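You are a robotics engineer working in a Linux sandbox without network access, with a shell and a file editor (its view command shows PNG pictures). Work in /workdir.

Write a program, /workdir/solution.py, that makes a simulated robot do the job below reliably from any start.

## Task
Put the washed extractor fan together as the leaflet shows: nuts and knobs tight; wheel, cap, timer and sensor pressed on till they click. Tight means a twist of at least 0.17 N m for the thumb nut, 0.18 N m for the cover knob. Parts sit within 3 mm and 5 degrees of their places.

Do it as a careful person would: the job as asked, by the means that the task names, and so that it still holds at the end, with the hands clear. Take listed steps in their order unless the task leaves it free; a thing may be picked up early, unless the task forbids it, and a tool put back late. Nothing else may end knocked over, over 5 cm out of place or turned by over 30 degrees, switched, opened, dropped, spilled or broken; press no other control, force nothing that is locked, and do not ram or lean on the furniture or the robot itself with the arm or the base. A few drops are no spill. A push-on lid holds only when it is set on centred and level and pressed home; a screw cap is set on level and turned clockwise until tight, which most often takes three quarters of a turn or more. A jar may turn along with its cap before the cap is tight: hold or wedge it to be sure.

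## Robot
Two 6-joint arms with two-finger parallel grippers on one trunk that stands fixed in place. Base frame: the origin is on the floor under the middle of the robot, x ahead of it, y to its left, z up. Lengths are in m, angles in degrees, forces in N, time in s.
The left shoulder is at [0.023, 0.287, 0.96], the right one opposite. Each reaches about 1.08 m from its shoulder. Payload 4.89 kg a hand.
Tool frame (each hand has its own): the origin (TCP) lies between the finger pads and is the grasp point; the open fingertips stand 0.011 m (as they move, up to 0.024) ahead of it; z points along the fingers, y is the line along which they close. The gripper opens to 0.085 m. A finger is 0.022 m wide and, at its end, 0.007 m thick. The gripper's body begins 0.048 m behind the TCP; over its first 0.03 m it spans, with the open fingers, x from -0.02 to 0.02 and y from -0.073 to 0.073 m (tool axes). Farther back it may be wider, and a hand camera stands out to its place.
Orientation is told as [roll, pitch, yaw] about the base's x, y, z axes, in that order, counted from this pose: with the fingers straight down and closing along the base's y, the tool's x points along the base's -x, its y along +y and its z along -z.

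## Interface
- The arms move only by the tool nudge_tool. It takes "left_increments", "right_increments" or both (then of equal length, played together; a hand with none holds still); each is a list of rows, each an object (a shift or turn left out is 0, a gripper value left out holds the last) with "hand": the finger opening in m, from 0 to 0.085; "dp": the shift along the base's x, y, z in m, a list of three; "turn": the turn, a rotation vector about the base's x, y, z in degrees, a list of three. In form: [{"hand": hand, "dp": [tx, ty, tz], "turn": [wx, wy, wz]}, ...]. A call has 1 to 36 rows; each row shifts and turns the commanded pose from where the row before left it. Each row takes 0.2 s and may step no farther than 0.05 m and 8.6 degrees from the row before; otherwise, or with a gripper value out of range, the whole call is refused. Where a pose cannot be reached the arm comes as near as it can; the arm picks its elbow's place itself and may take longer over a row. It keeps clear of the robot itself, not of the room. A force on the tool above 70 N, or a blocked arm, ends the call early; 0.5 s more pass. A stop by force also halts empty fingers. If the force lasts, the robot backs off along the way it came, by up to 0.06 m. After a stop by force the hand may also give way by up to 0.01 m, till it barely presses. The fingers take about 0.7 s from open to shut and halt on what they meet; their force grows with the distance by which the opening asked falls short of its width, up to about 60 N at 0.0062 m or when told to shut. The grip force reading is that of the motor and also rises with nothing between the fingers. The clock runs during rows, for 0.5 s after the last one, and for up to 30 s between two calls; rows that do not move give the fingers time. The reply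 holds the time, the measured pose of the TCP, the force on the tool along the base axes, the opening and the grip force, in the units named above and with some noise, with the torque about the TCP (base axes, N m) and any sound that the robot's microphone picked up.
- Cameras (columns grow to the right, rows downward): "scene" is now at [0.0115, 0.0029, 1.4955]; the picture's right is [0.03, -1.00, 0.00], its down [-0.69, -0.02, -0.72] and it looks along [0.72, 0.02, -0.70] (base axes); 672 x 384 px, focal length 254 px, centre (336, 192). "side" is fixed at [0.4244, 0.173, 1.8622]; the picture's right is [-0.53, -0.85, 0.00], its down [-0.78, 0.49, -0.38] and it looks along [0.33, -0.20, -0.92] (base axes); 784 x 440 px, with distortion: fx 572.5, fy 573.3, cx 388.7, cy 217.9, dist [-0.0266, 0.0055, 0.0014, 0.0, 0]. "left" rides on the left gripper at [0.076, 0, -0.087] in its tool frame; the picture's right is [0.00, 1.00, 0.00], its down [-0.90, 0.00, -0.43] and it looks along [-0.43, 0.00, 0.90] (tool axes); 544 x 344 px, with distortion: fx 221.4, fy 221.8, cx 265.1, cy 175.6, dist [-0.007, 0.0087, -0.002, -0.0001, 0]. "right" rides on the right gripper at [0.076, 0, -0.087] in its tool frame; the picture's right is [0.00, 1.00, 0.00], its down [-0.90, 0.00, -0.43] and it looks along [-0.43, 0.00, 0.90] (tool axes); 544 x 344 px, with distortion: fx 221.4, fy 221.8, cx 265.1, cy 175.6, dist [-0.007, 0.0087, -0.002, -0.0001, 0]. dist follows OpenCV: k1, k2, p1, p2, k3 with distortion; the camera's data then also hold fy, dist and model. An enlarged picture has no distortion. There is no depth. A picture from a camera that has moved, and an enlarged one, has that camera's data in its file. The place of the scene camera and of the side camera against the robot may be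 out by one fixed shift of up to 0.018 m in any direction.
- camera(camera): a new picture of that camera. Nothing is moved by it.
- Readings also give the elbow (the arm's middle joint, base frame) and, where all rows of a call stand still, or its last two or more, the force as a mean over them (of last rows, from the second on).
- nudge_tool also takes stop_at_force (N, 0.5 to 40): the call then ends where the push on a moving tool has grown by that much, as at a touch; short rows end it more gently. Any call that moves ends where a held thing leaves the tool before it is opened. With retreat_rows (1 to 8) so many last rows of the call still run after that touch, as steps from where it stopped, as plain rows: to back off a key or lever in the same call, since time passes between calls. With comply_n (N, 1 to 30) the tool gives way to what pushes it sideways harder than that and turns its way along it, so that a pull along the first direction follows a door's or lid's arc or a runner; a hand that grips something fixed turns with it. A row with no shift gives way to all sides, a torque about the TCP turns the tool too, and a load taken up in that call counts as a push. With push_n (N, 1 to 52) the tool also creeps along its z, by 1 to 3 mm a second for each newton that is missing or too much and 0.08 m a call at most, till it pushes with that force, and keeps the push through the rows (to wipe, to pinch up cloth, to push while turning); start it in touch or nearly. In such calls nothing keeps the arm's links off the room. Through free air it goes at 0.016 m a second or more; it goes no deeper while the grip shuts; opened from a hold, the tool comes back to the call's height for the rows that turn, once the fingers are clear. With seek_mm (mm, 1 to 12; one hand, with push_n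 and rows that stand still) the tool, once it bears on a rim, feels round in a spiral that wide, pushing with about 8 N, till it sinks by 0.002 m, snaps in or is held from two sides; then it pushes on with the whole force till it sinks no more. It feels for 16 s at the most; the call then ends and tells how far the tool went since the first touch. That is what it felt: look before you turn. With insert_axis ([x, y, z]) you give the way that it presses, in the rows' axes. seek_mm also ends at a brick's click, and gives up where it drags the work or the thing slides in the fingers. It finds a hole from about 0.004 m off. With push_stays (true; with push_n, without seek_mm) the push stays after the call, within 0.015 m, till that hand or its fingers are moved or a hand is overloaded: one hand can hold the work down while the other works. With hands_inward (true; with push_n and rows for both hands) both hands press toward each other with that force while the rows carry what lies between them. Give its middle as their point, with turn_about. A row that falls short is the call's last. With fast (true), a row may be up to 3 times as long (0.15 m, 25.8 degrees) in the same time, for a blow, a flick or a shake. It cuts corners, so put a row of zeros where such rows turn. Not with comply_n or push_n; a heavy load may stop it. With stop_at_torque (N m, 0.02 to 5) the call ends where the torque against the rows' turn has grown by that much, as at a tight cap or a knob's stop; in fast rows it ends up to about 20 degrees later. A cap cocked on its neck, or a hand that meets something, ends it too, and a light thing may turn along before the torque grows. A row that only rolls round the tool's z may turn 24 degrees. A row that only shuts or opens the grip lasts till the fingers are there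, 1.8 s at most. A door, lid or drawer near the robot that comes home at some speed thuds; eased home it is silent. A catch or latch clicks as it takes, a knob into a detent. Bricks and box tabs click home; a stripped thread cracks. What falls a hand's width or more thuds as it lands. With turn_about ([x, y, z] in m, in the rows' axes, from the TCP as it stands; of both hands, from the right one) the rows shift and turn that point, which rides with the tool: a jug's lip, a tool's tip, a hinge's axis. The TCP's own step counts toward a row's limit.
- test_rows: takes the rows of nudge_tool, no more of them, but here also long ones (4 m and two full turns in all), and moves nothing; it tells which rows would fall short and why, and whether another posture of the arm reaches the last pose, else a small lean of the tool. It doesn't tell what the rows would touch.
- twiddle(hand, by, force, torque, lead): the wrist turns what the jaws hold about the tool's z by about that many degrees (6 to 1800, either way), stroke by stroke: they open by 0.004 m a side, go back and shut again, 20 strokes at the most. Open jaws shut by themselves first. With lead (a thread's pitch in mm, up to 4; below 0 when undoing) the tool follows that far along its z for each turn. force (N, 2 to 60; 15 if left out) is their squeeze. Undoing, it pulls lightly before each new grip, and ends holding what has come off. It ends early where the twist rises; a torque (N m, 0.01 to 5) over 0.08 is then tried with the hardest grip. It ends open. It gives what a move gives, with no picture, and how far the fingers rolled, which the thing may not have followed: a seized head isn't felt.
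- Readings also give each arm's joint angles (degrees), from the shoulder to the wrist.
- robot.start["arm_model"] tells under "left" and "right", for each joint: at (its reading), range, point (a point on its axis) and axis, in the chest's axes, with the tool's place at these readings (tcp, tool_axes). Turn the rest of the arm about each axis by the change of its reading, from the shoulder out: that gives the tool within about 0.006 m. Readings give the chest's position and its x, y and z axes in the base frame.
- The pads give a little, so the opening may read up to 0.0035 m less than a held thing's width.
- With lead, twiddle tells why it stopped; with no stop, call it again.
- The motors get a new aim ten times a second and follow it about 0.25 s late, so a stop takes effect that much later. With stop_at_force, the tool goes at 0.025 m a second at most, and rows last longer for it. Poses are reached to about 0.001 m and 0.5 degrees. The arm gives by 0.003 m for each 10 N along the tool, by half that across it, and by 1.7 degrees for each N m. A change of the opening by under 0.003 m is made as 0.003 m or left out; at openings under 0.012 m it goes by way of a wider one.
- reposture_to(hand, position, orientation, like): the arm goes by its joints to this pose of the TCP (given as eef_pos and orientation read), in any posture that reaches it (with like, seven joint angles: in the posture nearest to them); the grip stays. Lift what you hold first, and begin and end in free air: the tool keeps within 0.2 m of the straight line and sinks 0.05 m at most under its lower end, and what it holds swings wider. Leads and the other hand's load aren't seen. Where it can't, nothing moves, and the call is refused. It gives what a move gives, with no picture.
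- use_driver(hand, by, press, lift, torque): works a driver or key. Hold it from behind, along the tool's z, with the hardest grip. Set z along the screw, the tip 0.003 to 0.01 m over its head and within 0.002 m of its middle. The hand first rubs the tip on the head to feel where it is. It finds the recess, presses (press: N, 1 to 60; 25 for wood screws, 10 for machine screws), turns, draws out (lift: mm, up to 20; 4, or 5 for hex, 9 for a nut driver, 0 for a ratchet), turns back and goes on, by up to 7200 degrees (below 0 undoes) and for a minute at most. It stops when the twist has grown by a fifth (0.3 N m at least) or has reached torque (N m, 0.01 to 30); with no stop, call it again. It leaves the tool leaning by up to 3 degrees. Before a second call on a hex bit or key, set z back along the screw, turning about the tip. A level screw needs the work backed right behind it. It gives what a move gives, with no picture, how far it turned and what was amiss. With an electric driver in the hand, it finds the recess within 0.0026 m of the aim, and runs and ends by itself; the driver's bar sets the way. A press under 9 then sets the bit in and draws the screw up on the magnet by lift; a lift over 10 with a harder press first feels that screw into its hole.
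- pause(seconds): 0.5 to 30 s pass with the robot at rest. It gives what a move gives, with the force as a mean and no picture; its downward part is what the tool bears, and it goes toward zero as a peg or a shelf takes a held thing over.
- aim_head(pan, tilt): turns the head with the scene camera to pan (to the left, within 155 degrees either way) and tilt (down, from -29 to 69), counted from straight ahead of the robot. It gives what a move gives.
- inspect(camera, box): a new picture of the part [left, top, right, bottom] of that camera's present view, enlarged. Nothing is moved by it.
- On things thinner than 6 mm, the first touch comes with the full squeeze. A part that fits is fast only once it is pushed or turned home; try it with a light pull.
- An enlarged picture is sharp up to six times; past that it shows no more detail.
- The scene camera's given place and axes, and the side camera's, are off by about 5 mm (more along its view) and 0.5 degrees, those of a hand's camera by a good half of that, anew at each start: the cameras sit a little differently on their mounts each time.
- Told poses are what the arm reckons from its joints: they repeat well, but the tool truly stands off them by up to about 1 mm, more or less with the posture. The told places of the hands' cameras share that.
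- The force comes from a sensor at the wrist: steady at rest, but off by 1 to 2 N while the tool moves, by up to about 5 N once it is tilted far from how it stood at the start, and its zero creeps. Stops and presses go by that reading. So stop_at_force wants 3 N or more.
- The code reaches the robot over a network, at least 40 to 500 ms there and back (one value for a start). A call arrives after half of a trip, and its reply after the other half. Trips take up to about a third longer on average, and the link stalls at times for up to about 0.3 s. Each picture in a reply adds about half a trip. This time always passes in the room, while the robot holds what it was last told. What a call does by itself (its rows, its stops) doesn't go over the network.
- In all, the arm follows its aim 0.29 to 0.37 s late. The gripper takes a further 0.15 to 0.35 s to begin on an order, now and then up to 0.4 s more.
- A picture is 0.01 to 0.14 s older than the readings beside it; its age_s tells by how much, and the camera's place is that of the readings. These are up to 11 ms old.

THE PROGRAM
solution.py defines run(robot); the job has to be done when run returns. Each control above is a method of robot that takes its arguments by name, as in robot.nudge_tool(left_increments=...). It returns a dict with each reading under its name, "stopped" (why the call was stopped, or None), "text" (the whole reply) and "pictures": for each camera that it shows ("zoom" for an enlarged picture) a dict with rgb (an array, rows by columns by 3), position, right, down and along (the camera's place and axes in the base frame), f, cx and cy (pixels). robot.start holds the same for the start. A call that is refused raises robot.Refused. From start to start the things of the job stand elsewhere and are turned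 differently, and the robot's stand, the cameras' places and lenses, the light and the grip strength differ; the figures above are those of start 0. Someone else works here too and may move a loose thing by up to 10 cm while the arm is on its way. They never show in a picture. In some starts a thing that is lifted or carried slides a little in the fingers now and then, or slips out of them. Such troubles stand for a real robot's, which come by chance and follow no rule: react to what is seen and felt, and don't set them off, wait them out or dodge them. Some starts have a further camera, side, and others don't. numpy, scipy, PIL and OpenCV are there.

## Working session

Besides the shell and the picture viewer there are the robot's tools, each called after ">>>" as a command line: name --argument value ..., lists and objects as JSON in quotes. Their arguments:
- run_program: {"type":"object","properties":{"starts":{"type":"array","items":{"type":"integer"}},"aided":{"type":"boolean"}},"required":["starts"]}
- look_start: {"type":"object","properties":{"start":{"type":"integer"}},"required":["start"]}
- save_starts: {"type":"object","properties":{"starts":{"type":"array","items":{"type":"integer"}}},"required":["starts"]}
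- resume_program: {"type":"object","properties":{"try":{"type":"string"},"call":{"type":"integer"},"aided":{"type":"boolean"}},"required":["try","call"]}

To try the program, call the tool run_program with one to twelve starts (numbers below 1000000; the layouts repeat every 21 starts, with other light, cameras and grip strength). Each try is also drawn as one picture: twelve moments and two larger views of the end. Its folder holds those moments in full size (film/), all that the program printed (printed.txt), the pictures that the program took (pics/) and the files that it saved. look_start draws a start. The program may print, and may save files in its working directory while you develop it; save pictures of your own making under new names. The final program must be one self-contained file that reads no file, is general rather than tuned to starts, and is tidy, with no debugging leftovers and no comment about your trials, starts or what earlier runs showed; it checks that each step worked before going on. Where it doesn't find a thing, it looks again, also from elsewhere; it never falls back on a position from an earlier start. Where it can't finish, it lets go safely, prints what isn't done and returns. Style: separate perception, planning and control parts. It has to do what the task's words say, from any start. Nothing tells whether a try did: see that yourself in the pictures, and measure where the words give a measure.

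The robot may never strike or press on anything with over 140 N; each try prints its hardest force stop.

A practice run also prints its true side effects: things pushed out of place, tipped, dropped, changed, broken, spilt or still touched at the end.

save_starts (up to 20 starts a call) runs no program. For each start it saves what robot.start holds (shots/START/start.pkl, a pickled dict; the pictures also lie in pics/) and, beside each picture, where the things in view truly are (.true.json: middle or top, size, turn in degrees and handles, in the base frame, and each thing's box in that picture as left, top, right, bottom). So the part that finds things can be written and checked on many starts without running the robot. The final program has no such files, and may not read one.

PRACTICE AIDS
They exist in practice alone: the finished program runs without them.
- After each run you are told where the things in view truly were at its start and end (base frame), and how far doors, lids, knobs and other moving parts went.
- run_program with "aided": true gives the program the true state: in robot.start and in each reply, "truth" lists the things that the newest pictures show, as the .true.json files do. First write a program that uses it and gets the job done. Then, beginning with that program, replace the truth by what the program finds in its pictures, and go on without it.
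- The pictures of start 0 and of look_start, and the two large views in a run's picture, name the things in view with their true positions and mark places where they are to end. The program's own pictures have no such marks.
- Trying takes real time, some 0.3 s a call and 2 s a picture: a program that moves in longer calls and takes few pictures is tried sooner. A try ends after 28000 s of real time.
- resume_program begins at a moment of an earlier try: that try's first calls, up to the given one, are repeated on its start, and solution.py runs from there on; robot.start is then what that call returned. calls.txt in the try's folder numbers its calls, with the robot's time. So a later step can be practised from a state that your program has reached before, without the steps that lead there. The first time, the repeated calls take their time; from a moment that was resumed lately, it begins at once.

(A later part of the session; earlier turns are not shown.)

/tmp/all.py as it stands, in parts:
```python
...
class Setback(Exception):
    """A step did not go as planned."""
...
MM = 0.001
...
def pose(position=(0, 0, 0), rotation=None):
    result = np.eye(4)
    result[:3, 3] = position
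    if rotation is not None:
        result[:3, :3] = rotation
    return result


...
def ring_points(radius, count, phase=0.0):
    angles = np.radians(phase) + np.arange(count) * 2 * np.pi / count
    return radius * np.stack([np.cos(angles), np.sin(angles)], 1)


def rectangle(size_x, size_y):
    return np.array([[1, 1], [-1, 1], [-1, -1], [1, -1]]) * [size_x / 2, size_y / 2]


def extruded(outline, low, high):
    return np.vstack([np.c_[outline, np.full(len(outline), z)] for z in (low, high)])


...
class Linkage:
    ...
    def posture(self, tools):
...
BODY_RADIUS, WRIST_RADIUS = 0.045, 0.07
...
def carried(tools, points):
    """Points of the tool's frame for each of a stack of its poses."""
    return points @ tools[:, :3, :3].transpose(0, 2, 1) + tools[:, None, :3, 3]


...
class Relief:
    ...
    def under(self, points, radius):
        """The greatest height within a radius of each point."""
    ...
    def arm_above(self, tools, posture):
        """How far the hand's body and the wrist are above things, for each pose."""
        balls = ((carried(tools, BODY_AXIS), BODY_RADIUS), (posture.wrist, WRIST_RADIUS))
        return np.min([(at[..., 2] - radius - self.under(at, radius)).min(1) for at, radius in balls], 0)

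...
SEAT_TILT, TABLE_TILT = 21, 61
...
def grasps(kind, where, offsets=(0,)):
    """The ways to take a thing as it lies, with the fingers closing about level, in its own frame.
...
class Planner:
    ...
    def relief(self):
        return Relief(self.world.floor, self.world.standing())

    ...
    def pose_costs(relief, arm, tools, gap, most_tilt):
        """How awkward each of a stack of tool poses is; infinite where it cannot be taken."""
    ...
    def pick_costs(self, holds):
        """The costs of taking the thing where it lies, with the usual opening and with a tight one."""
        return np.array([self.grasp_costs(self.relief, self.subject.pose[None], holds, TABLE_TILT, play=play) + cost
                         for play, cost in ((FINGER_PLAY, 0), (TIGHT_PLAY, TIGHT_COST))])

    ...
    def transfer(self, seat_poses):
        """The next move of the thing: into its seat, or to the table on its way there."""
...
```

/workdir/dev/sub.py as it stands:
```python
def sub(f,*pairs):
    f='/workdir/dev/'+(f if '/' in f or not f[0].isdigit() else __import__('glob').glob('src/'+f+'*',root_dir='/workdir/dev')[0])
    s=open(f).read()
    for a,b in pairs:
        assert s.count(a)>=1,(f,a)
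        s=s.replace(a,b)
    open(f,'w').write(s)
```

```bash
cd /workdir/dev; cat > e.py <<'E'
from sub import sub
sub('52',('''BODY_RADIUS, WRIST_RADIUS = 0.045, 0.07
BODY_AXIS = np.array([[0, 0, -z] for z in (0.11, 0.145, 0.18, 0.215)])
''','''WRIST_RADIUS = 0.07
'''),
('''                extruded(rectangle(26, 38) + (-42, 0), -126, -84) * MM]
''','''                extruded(rectangle(26, 38) + (-42, 0), -126, -84) * MM,
                extruded(ring_points(39, 16), -200, -92) * MM]
'''),
("and on the bulkier parts up to the camera, with","and on the bulkier parts up to the wrist, with"),
('''    def arm_above(self, tools, posture):
        """How far the hand's body and the wrist are above things, for each pose."""
        balls = ((carried(tools, BODY_AXIS), BODY_RADIUS), (posture.wrist, WRIST_RADIUS))
        return np.min([(at[..., 2] - radius - self.under(at, radius)).min(1) for at, radius in balls], 0)
''','''    def wrist_above(self, posture):
        """How far the wrist is above things, for each posture."""
        return (posture.wrist[..., 2] - WRIST_RADIUS - self.under(posture.wrist, WRIST_RADIUS)).min(1)
'''),("self.arm_above(tools, posture))","self.wrist_above(posture))"))
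sub('55',("self.relief.arm_above(tools, linkage.posture(tools))","self.relief.wrist_above(linkage.posture(tools))"),
("SEAT_TILT, TABLE_TILT = 21, 61\n","SEAT_TILT, TABLE_TILT = 21, 61\nOFFSETS = ((0, 5, -5), (0, 4, -4, 8, -8))\n"),
('''    def pose_costs(relief, arm, tools, gap, most_tilt):
        """How awkward each of a stack of tool poses is; infinite where it cannot be taken."""''','''    def pose_costs(relief, arm, tools, gap, easy_tilt):
        """How awkward each of a stack of tool poses is; infinite where it cannot be taken."""'''),
("(tilt < most_tilt))","(tilt < TABLE_TILT))"),("(tilt / most_tilt)","(tilt / easy_tilt)"),
("holds, most_tilt, most_hover","holds, easy_tilt, most_hover"),("play), most_tilt)","play), easy_tilt)"),
('''    def transfer(self, seat_poses):
        """The next move of the thing: into its seat, or to the table on its way there."""
        thing = self.subject
        holds = grasps(thing.kind, thing.pose, (0, 5, -5))
        picks = self.pick_costs(holds).min(0)
        if not np.isfinite(picks).any():
            raise Setback(f"there is no room for the fingers round the {thing.kind.name}")
''','''    def transfer(self, seat_poses):
        """The next move of the thing: into its seat, or to the table on its way there."""
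        thing = self.subject
        for offsets in OFFSETS:
            holds = grasps(thing.kind, thing.pose, offsets)
            picks = self.pick_costs(holds).min(0)
            if np.isfinite(picks).any():
                break
        else:
            raise Setback(f"there is no room for the fingers round the {thing.kind.name}")
'''))
E
python e.py; (for i in 86 170 173 191; do python mc.py base $i $((i+1)) v | head -1; done;  for i in 25 135 136 156 175 204 233; do python mc.py move $i $((i+1)) v | head -1; done) > /tmp/m1.txt & for i in 9 95 104 121 135; do python mc.py fall $i $((i+1)) v | head -1; done; wait; cat /tmp/m1.txt
```

```text
9 9 cap [ 0.661 -0.072] [-0.103 -0.123] -0  FAIL there is no ro
95 15 cap [ 0.97  -0.113] [ 0.105 -0.014] 1  FAIL there is no ro
104 4 filter [ 0.794 -0.091] [-0.021 -0.141] -0  FAIL there is no ro
121 1 thumb nut [0.712 0.028] [-0.103 -0.022] -0  r0/60:21.4 l45/45:11.9 l0/0:0.5
135 15 sensor [ 0.892 -0.25 ] [ 0.026 -0.151] -1  r10/10:4.0
86 7 knob [0.752 0.085] [-0.014  0.136] -1  l20/20:7.1
170 15 sensor [ 0.894 -0.25 ] [ 0.029 -0.15 ] -0  r0/0:7.8 r0/0:7.6 r0/0:7.6 r0/0:7.6 r0/0:7.6 r0/0:7.6 FAIL loop
173 15 cover [0.865 0.265] [0.    0.365] -1  l30/30:7.0
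191 17 cap [ 0.668 -0.007] [-0.097 -0.007] -1  r0/0:3.7
25 5 sensor [ 1.025 -0.081] [ 0.21  -0.031] -0  FAIL there is no ro
135 15 sensor [ 0.796 -0.252] [-0.069 -0.153] -0  r0/0:7.7 l45/45:16.0
136 16 knob [0.999 0.   ] [0.234 0.05 ] -1  FAIL there is no ro
156 16 knob [ 1.004 -0.022] [0.239 0.028] -1  r30/30:10.1 r0/0:0.5
175 15 cover [0.916 0.308] [0.05  0.407] -1  l30/30:7.0
204 4 cover [0.972 0.298] [0.157 0.249] -1  FAIL there is no ro
233 13 thumb nut [0.661 0.043] [-0.105 -0.056] -1  FAIL there is no roException ignored on flushing sys.stdout:
BrokenPipeError: [Errno 32] Broken pipe
Exception ignored on flushing sys.stdout:
BrokenPipeError: [Errno 32] Broken pipe
Exception ignored on flushing sys.stdout:
BrokenPipeError: [Errno 32] Broken pipe
Exception ignored on flushing sys.stdout:
BrokenPipeError: [Errno 32] Broken pipe
```

```bash
cd /workdir/dev; ls; wc -l src/*; cat build.py
```

```text
build.py
cal0.pkl
dv.py
e.py
e1.py
e10.py
e11.py
e12.py
e2.py
e3.py
e4.py
e5.py
e6.py
e7.py
e8.py
e9.py
m_all.py
m_ortho.py
m_parts.py
m_plate.py
m_plate2.py
mc.py
meas.py
mkworlds.py
mont.py
sh.py
src
src_018
src_021
sub.py
t1.py
t_fall.py
t_plan.py
t_survey.py
worlds.pkl
x_slip.py
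xlib.py
    25 src/00_head.py
     9 src/01_trace.py
    12 src/02_debug.py
    87 src/10_geometry.py
   172 src/20_shapes.py
   107 src/22_models.py
   148 src/24_kinds.py
   156 src/30_edges.py
   150 src/35_finding.py
    31 src/38_eye.py
   268 src/40_world.py
    67 src/50_reach.py
   100 src/52_relief.py
   224 src/55_plans.py
    97 src/60_arm.py
   132 src/65_hands.py
   223 src/70_skills.py
   113 src/80_job.py
    38 src/99_debug.py
  2159 total
import glob,sys,re
src=''.join(open(f).read() for f in sorted(glob.glob('/workdir/dev/src/*.py')))
for a in sys.argv[1:]:
    k,v=a.split('='); src,n=re.subn(rf'(?m)^{k} = .*$',f'{k} = {v}',src,count=1); assert n,k
compile(src,'s','exec'); open('/workdir/solution.py','w').write(src); print(len(src.split('\n')),'lines')
```

```bash
cd /workdir/dev; cat src/55_plans.py
```

```text
# ======================================================================================
# Planning: grasps, transfers and flights
# ======================================================================================

STEP, TURN_STEP = 0.04, 8.0
FINGER_PLAY, TIGHT_PLAY, TIGHT_COST = 5 * MM, 2 * MM, 2.0
PITCHES = (0, 10, -10, 20, -20, 30, -30, 45, -45, 60, -60)
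SEAT_TILT, TABLE_TILT = 21, 61
OFFSETS = ((0, 5, -5), (0, 4, -4, 8, -8))
HEADROOM, ASTRAY = 0.015, 0.1
DETOUR_COST, WORST_COST = 3.0, 25.0
MOST_HOVER = 13 * MM

Grasps = namedtuple("Grasps", "widths costs tools")
Transfer = namedtuple("Transfer", "cost arm width grasp goal seats gap", defaults=[None] * 6)
Transfer.__doc__ = """grasp is the tool's pose in the thing's frame, and gap the opening to come with;
seats tells whether the goal is the thing's seat."""


def grasps(kind, where, offsets=(0,)):
    """The ways to take a thing as it lies, with the fingers closing about level, in its own frame.
    offsets tell by how many mm the middle of the pads may lie beside the thing's."""
    floor, half, found = apply(where, kind.shape.corners)[:, 2].min(), FINGER_WIDTH / 2, []
    slopes = np.abs([where[2, :3] @ hold.across for hold in kind.grips])
    for hold, slope in zip(kind.grips, slopes):
        if slope > np.clip(slopes.min() + 0.01, 0.15, 0.6):
            continue
        across, at = where[:3, :3] @ hold.across, apply(where, hold.at)
        between_pads = inverse(where) @ pose(at, swing(across * (1, 1, 0), across))
        lowest = max(floor + LEAST_ROOM + slope * open_gap(hold.width) / 2 - at[2],
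                     hold.lowest - hold.at[2] if is_upright(where) else -0.01)
        for side, pitch, offset in product((90, -90), PITCHES, offsets):
            rotation = tool_rotation(heading(across) + side, pitch)
            pad = UP * (lowest + half * (abs(rotation[2, 0]) + abs(rotation[2, 2])))
            pad += np.cross(rotation[:, 1], UP) * offset * MM
            tool = pose(pad - (tip_reach(hold.width) - half) * rotation[:, 2], rotation)
            found.append((hold.width, hold.cost + 5 * slope + 0.4 * abs(offset), between_pads @ tool))
    if not found:
        raise Setback(f"the {kind.name} lies too awkwardly")
    return Grasps(*map(np.array, zip(*found)))


def hover(tools, gap, floor):
    """How far poses of the tool have to be raised for its fingers to stay off a floor."""
    lowest = (tools[..., 2, :3] @ gripper_shape(round(gap / MM)).corners.T).min(-1) + tools[..., 2, 3]
    return floor + 1.5 * MM - lowest


def open_gap(width, play=FINGER_PLAY):
    return width + 2 * play


class Planner:
    """Plans among the things as they stand now; subject is the one that is to be moved."""

    def __init__(self, world, arms, subject=None):
        self.world, self.arms, self.subject = world, arms, subject

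    @cached_property
    def relief(self):
        return Relief(self.world.floor, self.world.standing())

    @cached_property
    def others(self):
        return Relief(self.world.floor, [thing for thing in self.world.standing() if thing is not self.subject])

    @cached_property
    def loose(self):
        return Relief(self.world.floor, [t for t in self.world.standing() if t.kind.grips and not t.fixed])

    @staticmethod
    def pose_costs(relief, arm, tools, gap, easy_tilt):
        """How awkward each of a stack of tool poses is; infinite where it cannot be taken."""
        posture, tilt = arm.linkage.posture(tools), np.degrees(np.arccos(np.clip(-tools[:, 2, 2], -1, 1)))
        able = np.flatnonzero((posture.slack > 0.003) & (np.abs(posture.roll) < ROLL_LIMIT) & (tilt < TABLE_TILT))
        room = np.zeros(len(tools))
        if len(able):
            _, first, alike = np.unique(tools[able].round(4) + 0.0, axis=0, return_index=True, return_inverse=True)
            distinct = tools[able[first]]
            room[able] = relief.hand_room(distinct, arm.linkage.posture(distinct), gap)[alike.ravel()]
        cost = (3 * (tilt / easy_tilt) ** 1.5 + np.clip(AMPLE_ROOM - room, 0, None) / MM
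                + np.clip(1 - posture.slack / 0.04, 0, None) ** 2 + 0.4 * (posture.roll / 180) ** 2)
        return np.where(room >= LEAST_ROOM - 1e-6, cost, np.inf)

    def grasp_costs(self, relief, places, holds, easy_tilt, most_hover=0.0, play=FINGER_PLAY):
        """The costs by arm, place of the thing and grasp. A thing may be let go a little above
        the table where the fingers would be in the way."""
        costs = np.full((len(self.arms), len(places), len(holds.widths)), np.inf)
        for (index, arm), width in product(enumerate(self.arms), np.unique(holds.widths)):
            tools = (places[:, None] @ holds.tools[holds.widths == width]).reshape(-1, 4, 4)
            lift = np.clip(hover(tools, open_gap(width, play), self.world.floor), 0, most_hover)
            tools[:, 2, 3] += lift
            found = self.pose_costs(relief, arm, tools, open_gap(width, play), easy_tilt) + np.sqrt(lift / MM)
            costs[index][:, holds.widths == width] = found.reshape(len(places), -1)
        return costs + holds.costs / 2

    def pick_costs(self, holds):
        """The costs of taking the thing where it lies, with the usual opening and with a tight one."""
        return np.array([self.grasp_costs(self.relief, self.subject.pose[None], holds, TABLE_TILT, play=play) + cost
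                         for play, cost in ((FINGER_PLAY, 0), (TIGHT_PLAY, TIGHT_COST))])

    def _cheapest(self, costs, holds, goals, seats):
        if not np.isfinite(costs).any():
            return Transfer(np.inf)
        arm, goal, hold = np.unravel_index(np.argmin(costs), costs.shape)
        return Transfer(costs[arm, goal, hold], self.arms[arm], holds.widths[hold], holds.tools[hold], goals[goal], seats)

    def free_spots(self, near, count=16):
        """Roomy spots on the table, some way apart, the nearer ones first."""
        grid = np.mgrid[0.5:1.0:0.01, -0.5:0.5:0.01].reshape(2, -1).T
        spots = np.c_[grid, np.full(len(grid), self.world.floor)]
        radius = self.subject.kind.shape.radius
        spots = spots[self.world.on_table(spots, radius + 0.02)]
        roomy = np.array([self.others.under(spots, radius + more) < self.world.floor + MM for more in (0.02, 0.04, 0.06)])
        merit = 0.1 * roomy.sum(0) + 0.2 * self.world.on_table(spots, 0.08) - np.linalg.norm((spots - near)[:, :2], axis=1)
        merit[~roomy[0]] = -np.inf
        chosen = []
        while len(chosen) < count and np.isfinite(merit).any():
            chosen.append(spots[np.argmax(merit)])
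            merit[np.linalg.norm(spots - chosen[-1], axis=1) < 0.07] = -np.inf
        return chosen

    def _stop_overs(self, holds, picks, down, seat_poses):
        """Transfers to free spots where the thing rests this way down and from where it can go on:
        to its seat if it is upright there, else to rest a quarter turn nearer to upright."""
        kind = self.subject.kind
        usable = np.isfinite(picks).any((0, 1))
        holds, picks = Grasps(*(part[usable] for part in holds)), picks[..., usable]
        onward = grasps(kind, kind.resting(down, 0, np.zeros(3)))
        seating = self.grasp_costs(self.others, seat_poses, onward, SEAT_TILT)
        for spot in self.free_spots((self.subject.middle + seat_poses[0, :3, 3]) / 2):
            stops, nexts = (np.array([kind.resting(rest, yaw, spot) for yaw in range(0, 360, 15)])
                            for rest in (down, kind.stances[int(down[2] > 0.5)]))
            there = picks + self.grasp_costs(self.others, stops, holds, TABLE_TILT, MOST_HOVER)
            if np.isfinite(there).any():
                last = seating if down[2] < -0.5 else self.grasp_costs(self.others, nexts, onward, TABLE_TILT, MOST_HOVER)
                on = self.grasp_costs(self.others, stops, onward, TABLE_TILT) + last.min(1, keepdims=True)
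                way = np.linalg.norm(spot - self.subject.middle) + np.linalg.norm(spot - seat_poses[0, :3, 3])
                way += 0.5 * (not self.world.on_table(spot[None], 0.08)[0])
                yield self._cheapest(there + on.min((0, 2))[:, None] + DETOUR_COST + way, holds, stops, False)

    def transfer(self, seat_poses):
        """The next move of the thing: into its seat, or to the table on its way there."""
        thing = self.subject
        for offsets in OFFSETS:
            holds = grasps(thing.kind, thing.pose, offsets)
            picks = self.pick_costs(holds).min(0)
            if np.isfinite(picks).any():
                break
        else:
            raise Setback(f"there is no room for the fingers round the {thing.kind.name}")
        costs = picks + self.grasp_costs(self.others, seat_poses, holds, SEAT_TILT)
        best = self._cheapest(costs, holds, seat_poses, True)
        for down in thing.kind.stances:
            if best.cost > (DETOUR_COST if down[2] < -0.5 else WORST_COST):
                best = min([best, *self._stop_overs(holds, picks, down, seat_poses)], key=lambda plan: plan.cost)
        if not np.isfinite(best.cost):
            raise Setback(f"no way was found to take the {thing.kind.name} to its place")
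        usual, tight = self.pick_costs(Grasps(np.array([best.width]), 0, best.grasp[None]))[:, self.arms.index(best.arm)]
        return best._replace(gap=open_gap(best.width, TIGHT_PLAY if tight < usual else FINGER_PLAY))

    def way_down(self, arm):
        """Where on the table an arm can best put down what it holds."""
        thing, options = self.subject, []
        downs = [-thing.pose[2, :3], *thing.kind.stances[:2]]
        for spot, down in product(self.free_spots(arm.tool[:3, 3]), downs):
            stops = np.array([thing.kind.resting(down, yaw, spot) for yaw in range(0, 360, 15)])
            tools = stops @ inverse(thing.held)
            tools[:, 2, 3] += np.maximum(hover(tools, open_gap(arm.gap), self.world.floor), 0)
            costs = self.pose_costs(self.others, arm, tools, open_gap(arm.gap), TABLE_TILT)
            options.append((costs.min() + np.linalg.norm(spot - arm.tool[:3, 3]), stops[np.argmin(costs)]))
        cost, stop = min(options, key=lambda option: option[0], default=(np.inf, None))
        if not np.isfinite(cost):
            raise Setback(f"there is no room to put the {thing.kind.name} down")
        return stop

    def lookout(self, spot, height):
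        """A place so high over a spot, or higher where the hand needs that to stay above things."""
        return np.r_[spot[:2], max(spot[2] + height, self.relief.under(spot, 0.05) + 0.04)]

    def upright_tool(self, position, gap, yaws, arms=None):
        """The best arm and pose for working straight down at a place, at one of these yaws."""
        options = []
        for arm in arms or self.arms:
            tools = arm.linkage.leaned([pose(position, tool_rotation(yaw)) for yaw in yaws], 0.004)
            costs = self.pose_costs(self.others, arm, tools, gap, SEAT_TILT)
            options.append((costs.min(), arm, tools[np.argmin(costs)]))
        cost, arm, tool = min(options, key=lambda option: option[0])
        if not np.isfinite(cost):
            raise Setback("there is no room for the hand")
        return arm, tool

    def sweep(self, position, gap):
        """The best arm for turning something at a place, and the yaws from and to which it is free to."""
        options = []
        for arm in self.arms:
            yaws = arm.linkage.posture(pose(position, TOOL_DOWN)).bearing - np.arange(-160, 161, 5)
            costs = self.pose_costs(self.others, arm, np.array([pose(position, tool_rotation(y)) for y in yaws]), gap, SEAT_TILT)
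            ends = np.flatnonzero(np.diff(np.r_[0, np.isfinite(costs), 0])).reshape(-1, 2)
            options += [(costs[a:b].min() + 20 / (b - a), arm, yaws[a], yaws[b - 1]) for a, b in ends if b - a > 12]
        if not options:
            raise Setback("there is no room to turn the hand")
        return min(options, key=lambda option: option[0])[1:]

    def flight(self, arm, end, gaps):
        """Poses from where an arm is to another pose: up, across above everything, and down;
        with the number of the first one that is up."""
        linkage, start = arm.linkage, arm.tool
        loads = [apply(t.held, outer_points(t.kind.shape)) for t in self.world.things if t.held is not None]
        points = np.vstack([hand_points(round(gap / MM))[0] for gap in gaps] + loads)
        slack = np.clip(linkage.posture(np.array([start, end])).slack.min(), 0.003, 0.008)
        across = linkage.between(start, end, STEP, TURN_STEP)
        apart = np.abs(np.subtract.outer(*[np.arange(len(across))] * 2))
        for _ in range(3):
            tools = linkage.leaned(across, slack)
            at = carried(tools, points)
            tops = np.maximum(self.relief.under(at, 0.02), self.loose.under(at, ASTRAY))
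            above = np.minimum((at[..., 2] - tops).min(1), self.relief.wrist_above(linkage.posture(tools)))
            wanted = across[:, 2, 3] + np.maximum(HEADROOM - above, 0)
            across[:, 2, 3] = (wanted - 0.02 * np.maximum(apart - 1, 0)).max(1)
        up, down = (linkage.between(a, b, 0.02, TURN_STEP) for a, b in ((start, across[0]), (across[-1], end)))
        return [start, *linkage.leaned(np.vstack([up[1:], across, across[-1:], down[:-1]]), slack), end], len(up) - 1
```

```bash
cd /workdir/dev; cat src/60_arm.py src/65_hands.py
```

```text
# ======================================================================================
# Control: one arm
# ======================================================================================

MOST_ROWS, ROW_SHIFT, ROW_TURN = 36, 0.049, 8.5
STILL = {"dp": [0, 0, 0]}


class Arm:
    """Moves one arm and keeps its latest readings."""

    def __init__(self, robot, side):
        self.robot, self.side, self.reply = robot, side, robot.start
        chest = pose(robot.start["chest position"], np.array(robot.start["chest axes"]).T)
        self.linkage = Linkage(robot.start["arm_model"][side], chest)
        self.outward = np.sign(self.linkage.base[1])
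        self.eye = Eye(robot, self)
        self.clicks = 0

    def reading(self, name):
        return np.array(self.reply[f"{self.side}_{name}"], float)

    @property
    def tool(self):
        rotation = Rotation.from_euler("xyz", self.reading("orientation"), degrees=True).as_matrix()
        return pose(self.reading("eef_pos") + self.eye.bias, rotation @ TOOL_DOWN)

    @property
    def gap(self):
        return float(self.reading("finger_gap"))

    def play(self, rows, **options):
        """Run rows, in as many calls as it takes; tells whether something stopped them."""
        for first in range(0, len(rows), MOST_ROWS):
            increments = {f"{self.side}_increments": rows[first:first + MOST_ROWS]}
            try:
                self.reply = self.robot.nudge_tool(**increments, **options)
            except self.robot.Refused as refusal:
                raise Setback(f"a move was refused: {refusal}") from refusal
            self.clicks += len(re.findall(r"heard:.*(snap|click)", self.reply["text"]))
            notes = [re.sub(r" \((left|right) hand\)|; the commanded.*|the force on the tool changed by as much as was asked", "", l)[:260] for l in self.reply["text"].split("\n") if not l.startswith(("left_", "right_", "chest", "head ", "clock", "left joints", "right joints"))]
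            trace(3 - bool(notes or options), self.side, self.reply["clock"], len(rows), options or '', self.tool[:3, 3], self.reading("orientation"), 'F', self.reading("force"), 'T', self.reading("wrist_torque")[2], 'gap', self.gap / MM, *notes)
            if "left the tool" in (self.reply["stopped"] or ""):
                raise Setback(f"something slipped from the {self.side} hand")
            if self.reply["stopped"]:
                return True
        return False

    @staticmethod
    def rows(poses):
        """The rows that lead through some poses, none of them longer than a row may be."""
        rows = []
        for a, b in zip(poses, poses[1:]):
            shift, rotation = b[:3, 3] - a[:3, 3], turn_vector(b[:3, :3] @ a[:3, :3].T)
            count = math.ceil(max(np.linalg.norm(shift) / ROW_SHIFT, np.linalg.norm(rotation) / ROW_TURN, 1))
            rows += [{"dp": (shift / count).tolist(), "turn": (rotation / count).tolist()}] * count
        return rows

    def rows_to(self, target, step):
        return self.rows(self.linkage.between(self.tool, target, step, TURN_STEP))

    def miss(self, target):
        """The distance and the angle by which the tool is off a pose."""
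        off = inverse(target) @ self.tool
        return np.linalg.norm(off[:3, 3]), np.linalg.norm(turn_vector(off[:3, :3]))

    def follow(self, poses, gap=None, gap_at=0):
        """Go through free air along poses that begin with the present one, changing the gap at one of them."""
        change = [{"hand": gap}, STILL, STILL] if gap is not None and abs(gap - self.gap) > 0.0015 else []
        stopped = self.play(self.rows(poses[:gap_at + 1]) + change + self.rows(poses[gap_at:]) + [STILL])
        distance, angle = self.miss(poses[-1])
        if stopped or distance > 0.006 or angle > 4:
            raise Setback(f"the {self.side} arm fell short ({self.reply['stopped'] or 'out of reach'})")

    def glide(self, target, step=0.02):
        self.follow(self.linkage.between(self.tool, target, step, TURN_STEP))

    def settle(self, target, within=0.3 * MM):
        """Get to a pose close by as exactly as the joints allow."""
        for _ in range(5):
            distance, angle = self.miss(target)
            if math.hypot(*(self.tool - target)[:2, 3]) < within and distance < 0.001 and angle < 0.4:
                return
            self.glide(target, step=0.01)

    def feel(self, target, force, step=0.002):
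        """Go slowly to a pose; tells whether the tool touched something on the way."""
        return self.play(self.rows_to(target, step) + [STILL], stop_at_force=force)

    def back_off(self):
        """Rise till the arm, which gives under a push, is free again."""
        self.play([{"dp": [0, 0, 0.015]}] * 2 + [STILL])

    def set_gap(self, gap):
        self.play([{"hand": float(np.clip(gap, 0, WIDEST_GAP))}, STILL, STILL])


# ======================================================================================
# Control: moving and looking among the things
# ======================================================================================

PARKING = (0.42, 0.58, 1.1)
SURVEY_HEIGHT = 1.06
# x, y (toward the arm's own side), yaw and pitch of the tool
SURVEYS = (((0.66, 0.42, 0, 0), (0.84, 0.40, 0, 0), (0.78, 0.10, 0, -30), (0.80, 0.10, 0, 0), (0.66, 0.08, 0, 0)),
           ((0.70, 0.60, -60, 0), (0.86, 0.25, 90, 0), (0.80, 0.05, 150, 0), (0.64, 0.20, -90, 0)))
LOOKING_RANGE = 0.9
BARE_SPOT = np.array([-60, 65, 0]) * MM


class Hands:
    """Both arms; one is at work while the other waits aside."""

    def __init__(self, robot, world):
        self.world = world
        self.arms = [Arm(robot, side) for side in ("left", "right")]
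        self.working = None

    @property
    def clicked(self):
        return any(arm.clicks for arm in self.arms)

    def planner(self, subject=None):
        return Planner(self.world, self.arms, subject)

    def fly(self, arm, target, gap=None):
        """Go to a pose by a safe way; the fingers change their gap once they are above things."""
        poses, risen = self.planner().flight(arm, target, [arm.gap] + ([] if gap is None else [gap]))
        arm.follow(poses, gap, risen)

    def park(self, arm):
        self.fly(arm, arm.linkage.facing(np.multiply(PARKING, (1, arm.outward, 1))))

    def travel(self, arm, target, gap=None):
        if self.working not in (None, arm):
            self.park(self.working)
        self.working = arm
        self.fly(arm, target, gap)

    def survey(self, stations):
        """Look the table over with both hands."""
        pictures = []
        for arm in self.arms:
            for x, y, yaw, pitch in stations:
                station = pose((x, y * arm.outward, SURVEY_HEIGHT), tool_rotation(yaw * arm.outward, pitch))
                self.travel(arm, arm.linkage.leaned(station), gap=0)
                pictures.append(arm.eye.wide())
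        self.world.update(pictures)
        return pictures

    def search(self, things):
        """Survey the table, from more and more places, till these things are found."""
        for stations in SURVEYS:
            if any(thing.lost for thing in things):
                self.survey(stations)

    def calibrate(self, arm):
        """Learn a camera's mount and its hand's bias from views of the plate and a touch on it."""
        plate, eye, pictures = self.world.plate, arm.eye, []
        for height, roll in ((0.29, 0), (0.17, 130), (0.17, 0), (0.17, -130)):
            self.travel(arm, arm.linkage.leaned(arm.linkage.facing(plate.pose[:3, 3] + UP * height, roll)), gap=0)
            pictures.append(eye.zoom(plate.corners, 0.01))
        self.world.calibrate(eye, pictures, (10, 7, 4, 2.5, 1.5, 1))
        spot = apply(plate.pose, BARE_SPOT) + UP * tip_reach(0)
        bearing = arm.linkage.posture(pose(spot, TOOL_DOWN)).bearing
        for rolls in (range(-160, 0, 10), range(0, 161, 10)):
            _, tool = self.planner().upright_tool(spot + UP * 0.01, 0, bearing - np.array(rolls), [arm])
            self.travel(arm, tool)
            pictures.append(eye.wide())
        if not arm.feel(shifted(tool, -UP * 0.02), 4):
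            raise Setback("the base plate was not felt")
        eye.bias[2] += spot[2] - arm.tool[2, 3]
        self.world.calibrate(eye, pictures, (2.5, 1.5, 1, 0.7, 0.5))
        trace(1, 'mount', (inverse(CAMERA_MOUNT) @ eye.mount)[:3, 3] / MM, turn_vector((inverse(CAMERA_MOUNT) @ eye.mount)[:3, :3]), 'bias', eye.bias / MM, 'plate', plate.pose[:3, 3], heading(plate.pose[:3, 0]))

    def views(self, spot, height, gap):
        """Go over a spot with the hand that is nearer, and turn that hand three ways; gives its eye each time."""
        arm = min(self.arms, key=lambda arm: np.linalg.norm(arm.linkage.base - spot) - 0.1 * (arm is self.working))
        position = self.planner().lookout(spot, height)
        away = (position - arm.linkage.base) * (1, 1, 0)
        position -= away * max(1 - LOOKING_RANGE / np.linalg.norm(away), 0)
        for roll in (-120, 0, 120):
            self.travel(arm, arm.linkage.leaned(arm.linkage.facing(position, roll)), gap)
            yield arm.eye

    def look_round(self, spot):
        pictures = [eye.wide() for eye in self.views(np.r_[spot[:2], self.world.floor], 0.24, 0)]
        self.world.update(pictures)
        return pictures

    def examine(self, thing, spot):
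        """See from close by, and from three sides, whether and how a thing lies near a spot."""
        margin = thing.kind.shape.radius + 0.015
        pictures = [eye.zoom(spot[None], margin) for eye in self.views(spot, margin + 0.07, 0.06)]
        return self.world.examine(thing, pictures, spot)

    def find_again(self, thing):
        """Look for a lost thing round the place where it was, and then all over the table."""
        looks = [partial(self.survey, stations) for stations in SURVEYS]
        if thing.pose is not None:
            looks.insert(0, partial(self.look_round, thing.middle))
        for look in looks:
            pictures = look()
            if not thing.lost:
                return
            levels = self.world.floor + np.arange(0.005, 0.13, 0.01)
            for spot in self.world.suspects(thing, pictures, TABLE_MIDDLE, TABLE_SPAN, levels)[:2]:
                if self.examine(thing, spot):
                    thing.fallen = True
                    return
        raise Setback(f"the {thing.kind.name} is nowhere to be seen")

    def look_at_loose(self, arm, thing, yaw, gap):
        """From above a loose thing, bring its pose and those of its neighbours up to date."""
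        seen_at = thing.middle
        top = np.r_[seen_at[:2], max(thing.corners[:, 2].max(), self.world.floor + 0.05)]
        self.travel(arm, arm.linkage.leaned(pose(self.planner().lookout(top, 0.08), tool_rotation(yaw))), gap)
        self.world.update([arm.eye.wide()])
        if thing.lost or np.linalg.norm(thing.middle - seen_at) > 0.025:
            raise Setback(f"the {thing.kind.name} is not where it was")
        self.world.measure(thing, arm.eye.zoom(thing.corners, 0.008))

    def look_at_seated(self, arm, thing):
        """A picture of a thing on the plate, from where a hand is, in which the plate lines up."""
        picture = arm.eye.zoom(thing.corners, 0.02)
        self.world.align(picture, thing)
        return picture
```

```bash
cd /workdir/dev; cat src/70_skills.py src/80_job.py src/99_debug.py
```

```text
# ======================================================================================
# Control: skills
# ======================================================================================

PRESS_FORCES = (18, 26, 34, 43, 52)
THREAD_PITCH = 1 * MM
ROLL_STEP = 24
HOME_MM = 2
DOWNWARD = [0, 0, -1]


def holds(arm, width):
    return -0.0045 < arm.gap - width < 0.002


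def take(hands, thing, seat):
    """Pick a loose thing up in a way that suits its next move, and give the plan of that move."""
    world, looked = hands.world, None
    for _ in range(6):
        plan = hands.planner(thing).transfer(world.seat_poses(seat))
        arm, grasp, gap = plan.arm, thing.pose @ plan.grasp, plan.gap
        trace(0, 'plan', thing.kind.name, arm.side, 'cost', plan.cost, 'gap', gap / MM, 'grasp', arm.linkage.tilt_and_yaw(grasp), 'to', plan.goal[:3, 3], arm.linkage.tilt_and_yaw(plan.goal @ plan.grasp), plan.seats)
        if arm is not looked:
            hands.look_at_loose(arm, thing, arm.linkage.tilt_and_yaw(grasp)[3], gap)
            looked = arm
            continue
        lowest = apply(grasp, gripper_shape(round(gap / MM)).corners)[:, 2].min()
        above = UP * (thing.corners[:, 2].max() + 0.01 - lowest)
        hands.travel(arm, arm.linkage.leaned(shifted(grasp, above), 0.003), gap)
        world.measure(thing, arm.eye.zoom(thing.corners, 0.008))
        if np.linalg.norm((thing.pose @ plan.grasp - grasp)[:3, 3]) < 0.004 and \
                angle_between((thing.pose @ plan.grasp)[:3, 1], grasp[:3, 1]) < 8:
            grab(arm, thing, thing.pose @ plan.grasp, above, plan.width)
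            return plan
    raise Setback(f"the {thing.kind.name} does not hold still")


def grab(arm, thing, grasp, above, width):
    arm.settle(arm.linkage.leaned(shifted(grasp, above), 0.003), within=0.8 * MM)
    if arm.feel(grasp, 5, step=0.004):
        raise Setback(f"the fingers met something on their way to the {thing.kind.name}")
    arm.set_gap(0)
    if not holds(arm, width):
        raise Setback(f"the fingers did not close on the {thing.kind.name}")
    closed_on = inverse(arm.tool) @ grasp
    thing.held = pose(closed_on[:3, 3] * (1, 0, 1)) @ inverse(grasp) @ thing.pose


def let_go(arm, thing, where):
    arm.set_gap(open_gap(arm.gap + MM))
    thing.pose, thing.held = where, None


def tool_for(thing, goal, height):
    """The pose of the tool with a held thing so many mm above a goal."""
    return shifted(goal, UP * height * MM) @ inverse(thing.held)


def height_over(arm, thing, goal):
    return ((arm.tool @ thing.held)[2, 3] - goal[2, 3]) / MM


def lower_onto_table(hands, arm, thing, goal, start):
    """From so many mm up, lower a held thing till it or nearly the fingers touch, and let go."""
    end = max(hover(tool_for(thing, goal, 0), open_gap(arm.gap), hands.world.floor) / MM, -8)
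    arm.glide(tool_for(thing, goal, max(start, end)))
    arm.feel(tool_for(thing, goal, end), 3.5, step=0.0015)
    thing.lost = thing.fallen = thing.fallen or abs(height_over(arm, thing, goal)) > 3
    let_go(arm, thing, goal)


def set_down(hands, arm, thing, goal):
    hands.travel(arm, arm.linkage.leaned(tool_for(thing, goal, 22), 0.003))
    hands.world.measure_held(thing, arm.eye.zoom(apply(arm.tool @ thing.held, thing.kind.shape.corners), 0.008))
    lower_onto_table(hands, arm, thing, goal, 8)


def put_aside(hands, arm, thing):
    """Put a thing on the table when it is not known how it sits in the fingers."""
    goal = hands.planner(thing).way_down(arm)
    hands.travel(arm, arm.linkage.leaned(tool_for(thing, goal, 50), 0.003))
    thing.fallen = True
    lower_onto_table(hands, arm, thing, goal, 50)


def push_till_click(hands, arm):
    """Push straight down, harder step by step, till something clicks; then ease off."""
    for force in PRESS_FORCES:
        if hands.clicked or arm.play([STILL] * 3, push_n=force, insert_axis=DOWNWARD):
            break
    arm.play([STILL] * 5, push_n=3, insert_axis=DOWNWARD)


def insert(hands, arm, thing, seat, goal):
    """Slip a held part into its seat, as far as it goes lightly, and let go of it. A part with a
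    long snap is pushed home first, while the pads cushion the jolt."""
    world = hands.world
    for _ in range(3):
        hands.travel(arm, arm.linkage.leaned(tool_for(thing, goal, seat.entry + 10), 0.003))
        picture = arm.eye.zoom(np.vstack([apply(at, thing.kind.shape.corners) for at in (goal, arm.tool @ thing.held)]), 0.012)
        world.measure_held(thing, picture)
        world.align(picture, thing)
        arm.settle(tool_for(thing, goal, seat.entry + 3))
        arm.feel(tool_for(thing, goal, -3), 6)
        trace(0, 'inserted to', height_over(arm, thing, goal), 'off', ((arm.tool @ thing.held) - goal)[:2, 3] / MM)
        if height_over(arm, thing, goal) > seat.slip:
            arm.play([STILL] * 2, push_n=10, seek_mm=4, insert_axis=DOWNWARD)
            trace(0, 'sought to', height_over(arm, thing, goal), 'off', ((arm.tool @ thing.held) - goal)[:2, 3] / MM)
        if height_over(arm, thing, goal) <= seat.slip:
            if seat.long_snap:
                push_till_click(hands, arm)
            let_go(arm, thing, shifted(goal, UP * max(height_over(arm, thing, goal), 0) * MM))
            thing.fixed = True
            return
    raise Setback(f"the {thing.kind.name} does not go into its seat")


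def height_in_seat(hands, arm, thing, seat, most):
    """How many mm a part stands above its seat, as a hand sees it from where it is; or as it shows
    from all round, if it seems to lean or to stand higher than at most."""
    world, start, gap = hands.world, arm.tool, arm.gap
    home = world.seat_poses(seat)[0, 2, 3]
    if not world.measure_seated(thing, seat, hands.look_at_seated(arm, thing)) or thing.pose[2, 3] - home > most * MM:
        thing.lost = not hands.examine(thing, thing.middle)
        if thing.lost or world.pose_in_seat(thing, seat) is None:
            thing.fixed, thing.fallen = False, True
            raise Setback(f"the {thing.kind.name} does not stand in its seat")
        thing.pose = world.pose_in_seat(thing, seat)
        hands.travel(arm, start, gap)
    return (thing.pose[2, 3] - home) / MM


def check_home(hands, thing, seat):
    """Make sure that a part is right down in its seat."""
    arm = hands.working
    spot = np.r_[thing.pose[:2, 3], thing.corners[:, 2].max() + 0.055]
    hands.travel(arm, arm.linkage.leaned(pose(spot, arm.tool[:3, :3])), max(arm.gap, 0.03))
    height = height_in_seat(hands, arm, thing, seat, HOME_MM)
    trace(0, 'DONE', thing.kind.name, height, hands.working.reply["clock"])
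    if height > HOME_MM:
        raise Setback(f"the {thing.kind.name} stands {height:.1f} mm above its seat")
    thing.pose = shifted(thing.pose, -UP * height * MM)


def press(hands, thing, seat):
    """Press a part with the fingertips, harder step by step, till it clicks."""
    gap, home = seat.press_gap * MM, hands.world.seat_poses(seat)[0]
    top = home[:3, 3] + UP * (thing.kind.shape.corners[:, 2].max() + tip_reach(gap))
    yaws = heading(thing.pose[:3, 0]) + (np.array(CROSSWISE) if thing.kind.period else np.arange(0, 360, 15))
    arm, tool = hands.planner(thing).upright_tool(top, gap, yaws)
    hands.travel(arm, arm.linkage.leaned(shifted(tool, UP * (seat.slip + 8) * MM), 0.003), gap)
    arm.settle(shifted(tool, UP * (seat.slip + 3) * MM), within=0.6 * MM)
    if arm.feel(shifted(tool, -UP * 0.005), 4):
        push_till_click(hands, arm)
    trace(0, 'pressed to', (arm.tool - tool)[2, 3] / MM, hands.clicked)
    arm.back_off()
    if not hands.clicked:
        hands.travel(arm, arm.linkage.leaned(shifted(tool, UP * 0.035), 0.003), 0.03)
        height = height_in_seat(hands, arm, thing, seat, seat.slip)
        raise Setback(f"the {thing.kind.name} does not click and stands {height:.1f} mm above its seat")


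def twist_rows(angle, step):
    """Rows that turn the tool clockwise, seen from above, and follow the thread down."""
    count = math.ceil(abs(angle) / step)
    return [{"turn": [0, 0, -angle / count], "dp": [0, 0, -THREAD_PITCH * angle / count / 360]}] * count


def run_down(arm, width, stroke, turns):
    """Spin a nut down in light strokes; tells whether it came to bear."""
    cycle = ([{"hand": width - 0.0017}] + [STILL] * 2 + twist_rows(stroke, ROLL_STEP) + [STILL]
             + [{"hand": width + 0.008}] + [STILL] * 2 + twist_rows(-stroke, ROLL_STEP) + [STILL])
    per_call = max(MOST_ROWS // len(cycle), 1)
    for _ in range(math.ceil(turns * 360 / stroke / per_call)):
        if arm.play(cycle * per_call, stop_at_torque=0.12):
            return True
    return False


def tighten(arm, torque, room):
    """Turn a nut with the hardest grip, by so many degrees at most; gives the greatest twist felt."""
    arm.set_gap(0)
    rest, greatest = arm.reading("wrist_torque")[2], 0.0
    for _ in range(int(room / 4)):
        arm.play(twist_rows(4, 4) + [STILL] * 2)
        twist = arm.reading("wrist_torque")[2] - rest
        greatest = max(greatest, twist)
        if twist > torque or twist < greatest - 0.15:
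            break
    return greatest


def screw(hands, thing, seat):
    """Run a nut or knob down its thread and tighten it well beyond the torque asked for."""
    hold, home = thing.kind.grips[0], hands.world.seat_poses(seat)[0]
    gap = hold.width + 0.008
    spot = home[:3, 3] + UP * (hold.lowest + 0.003 + tip_reach(hold.width))
    arm, first, last = hands.planner(thing).sweep(spot, gap)
    bearing = False
    for _ in range(6):
        hands.travel(arm, arm.linkage.leaned(pose(spot + UP * 0.035, tool_rotation(first - 15)), 0.003), gap)
        height = height_in_seat(hands, arm, thing, seat, seat.slip) * MM
        yaw = first - (first - heading(thing.pose[:3, :3] @ hold.across)) % 30
        tool = pose(spot, tool_rotation(yaw))
        arm.settle(arm.linkage.leaned(shifted(tool, UP * 0.02), 0.003))
        if arm.feel(tool, 5, step=0.004):
            raise Setback(f"the fingers met something on their way to the {thing.kind.name}")
        trace(0, 'screw', thing.kind.name, 'height', height / MM, 'yaw', yaw, 'to', last)
        if bearing and height < 3.5 * MM:
            twist = tighten(arm, 2.5 * seat.torque, 48)
            arm.set_gap(gap)
            trace(0, 'twist', twist)
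            if twist > 1.7 * seat.torque:
                thing.pose[2, 3] = home[2, 3]
                return
            bearing = twist > 0.1
        else:
            bearing = run_down(arm, hold.width, min((yaw - last) // 30 * 30, 300), max(height, 0) / THREAD_PITCH + 2)
            arm.set_gap(gap)
        arm.glide(arm.linkage.leaned(shifted(arm.tool, UP * 0.035), 0.003))
    raise Setback(f"the {thing.kind.name} does not get tight")


# ======================================================================================
# The job
# ======================================================================================

ATTEMPTS = 14


def choose(world, seat):
    """The loose part for a seat that lies nearest to it."""
    loose = [thing for thing in world.things if thing.kind is seat.kind and not thing.fixed]
    place = world.seat_poses(seat)[0, :3, 3]
    return min(loose, key=lambda thing: np.inf if thing.pose is None else np.linalg.norm(thing.middle - place))


def measure_base(hands, seat):
    """Measure the part that another is to sit on."""
    base = hands.world.base_of(seat)
    arm, tool = hands.planner().upright_tool(base.pose[:3, 3] + UP * 0.14, 0.05, range(0, 360, 15), [hands.working])
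    hands.travel(arm, tool, 0.05)
    hands.world.measure(base, hands.look_at_seated(arm, base))


def bring(hands, thing, seat):
    """Get a part into its seat, by way of the table where it has to be turned or handed on."""
    for arm in hands.arms:
        arm.clicks = 0
    for _ in range(6):
        if thing.lost:
            hands.find_again(thing)
        if hands.world.pose_in_seat(thing, seat) is not None:
            thing.pose, thing.fixed = hands.world.pose_in_seat(thing, seat), True
            return
        plan = take(hands, thing, seat)
        if plan.seats:
            return insert(hands, plan.arm, thing, seat, plan.goal)
        set_down(hands, plan.arm, thing, plan.goal)
    raise Setback(f"the {thing.kind.name} does not get to its seat")


def fit_part(hands, thing, seat):
    """Do one of the leaflet's steps, or what is left of it."""
    if not thing.fixed:
        bring(hands, thing, seat)
    if seat.press_gap is not None and not hands.clicked:
        press(hands, thing, seat)
    if seat.torque is not None:
        screw(hands, thing, seat)
    check_home(hands, thing, seat)


def free_hand(hands):
    """Get the hand at work empty and open again after a setback."""
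    arm = hands.working
    thing = next((thing for thing in hands.world.things if thing.held is not None), None)
    if thing is not None and arm.gap > 0.002:
        put_aside(hands, arm, thing)
    elif thing is not None:
        thing.pose, thing.held = arm.tool @ thing.held, None
        thing.pose = shifted(thing.pose, UP * (hands.world.floor - thing.floor))
        thing.lost = thing.fallen = True
    elif arm is not None and arm.reading("gripper_force") > 5 and arm.gap > 0.003:
        arm.set_gap(open_gap(arm.gap))


def persist(hands, step):
    """Try a step till it works; the last setback is passed on."""
    for attempt in range(ATTEMPTS):
        try:
            if attempt:
                free_hand(hands)
            return step()
        except Setback as setback:
            if attempt == ATTEMPTS - 1:
                raise
            print(f"Trying again: {setback}")


def get_ready(hands):
    """Find the things, and calibrate both hands on the base plate."""
    for arm in hands.arms:
        hands.park(arm)
    hands.search(hands.world.things)
    if hands.world.plate.lost:
        raise Setback("the base plate is nowhere to be seen")
    for arm in reversed(hands.arms):
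        hands.calibrate(arm)


def withdraw(hands):
    """Leave the hands empty and clear of the work."""
    try:
        persist(hands, lambda: free_hand(hands))
        persist(hands, lambda: hands.working and hands.park(hands.working))
    except Setback as setback:
        print(f"The hands are not clear: {setback}")


def run(robot):
    hands = Hands(robot, World())
    steps = list(LEAFLET_STEPS[:STEPS])
    try:
        persist(hands, partial(get_ready, hands))
        while steps:
            seat = steps[0]
            if seat.kind is WHEEL:
                persist(hands, partial(measure_base, hands, seat))
            persist(hands, partial(fit_part, hands, choose(hands.world, seat), seat))
            steps.pop(0)
    except Setback as setback:
        print(f"Giving up: {setback}. Not fitted: {', '.join(seat.kind.name for seat in steps)}.")
    withdraw(hands)


_run, _Picture = run, Picture.__init__
def _init(self, data, told, gap, eye):
    _Picture(self, data, told, gap, eye)
    w = WORLD[0]
    SHOTS.append(dict(pic=data, pos=told, gap=gap, hand=eye.arm.side, mount=eye.mount, bias=eye.bias.copy(), floor=w.floor, truth=TRUTH[0],
        things=[(t.kind.name, None if t.pose is None else t.pose.copy(), t.lost, t.fixed, t.fallen, t.held) for t in w.things]))
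Picture.__init__ = _init
WORLD, _World = [None], World.__init__
def _winit(self):
    _World(self); WORLD[0] = self
World.__init__ = _winit
def run(robot):
    t0 = time.time()
    try:
        _run(Recorder(robot))
    except Exception:
        import traceback; print(traceback.format_exc()[-400:])
    finally:
        pickle.dump(SHOTS, open('log.pkl', 'wb')); open('trace.txt', 'w').write('\n'.join(LOG) + '\n'); print('real', round(time.time() - t0), 'cpu', round(time.process_time()))


SABOTAGE = 0
import random
_fly, DROPPED = Hands.fly, {}
def fly(self, arm, target, gap=None):
    thing = next((t for t in self.world.things if t.held is not None), None)
    if SABOTAGE and thing is not None and thing not in DROPPED:
        DROPPED[thing] = rng = random.Random(str(arm.tool.round(4).tolist()))
        if rng.random() < SABOTAGE:
            poses, risen = self.planner().flight(arm, target, [arm.gap])
            at = rng.randrange(max(risen - 1, 1), len(poses) - 1)
            arm.play(arm.rows(poses[:at + 1]) + [{"hand": min(arm.gap + 0.012, 0.085)}, STILL, STILL, {"hand": 0}, STILL])
            trace(0, 'SABOTAGE', thing.kind.name, at, len(poses), (arm.tool @ thing.held)[:3, 3])
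            raise Setback("sabotage")
    return _fly(self, arm, target, gap)
Hands.fly = fly
```

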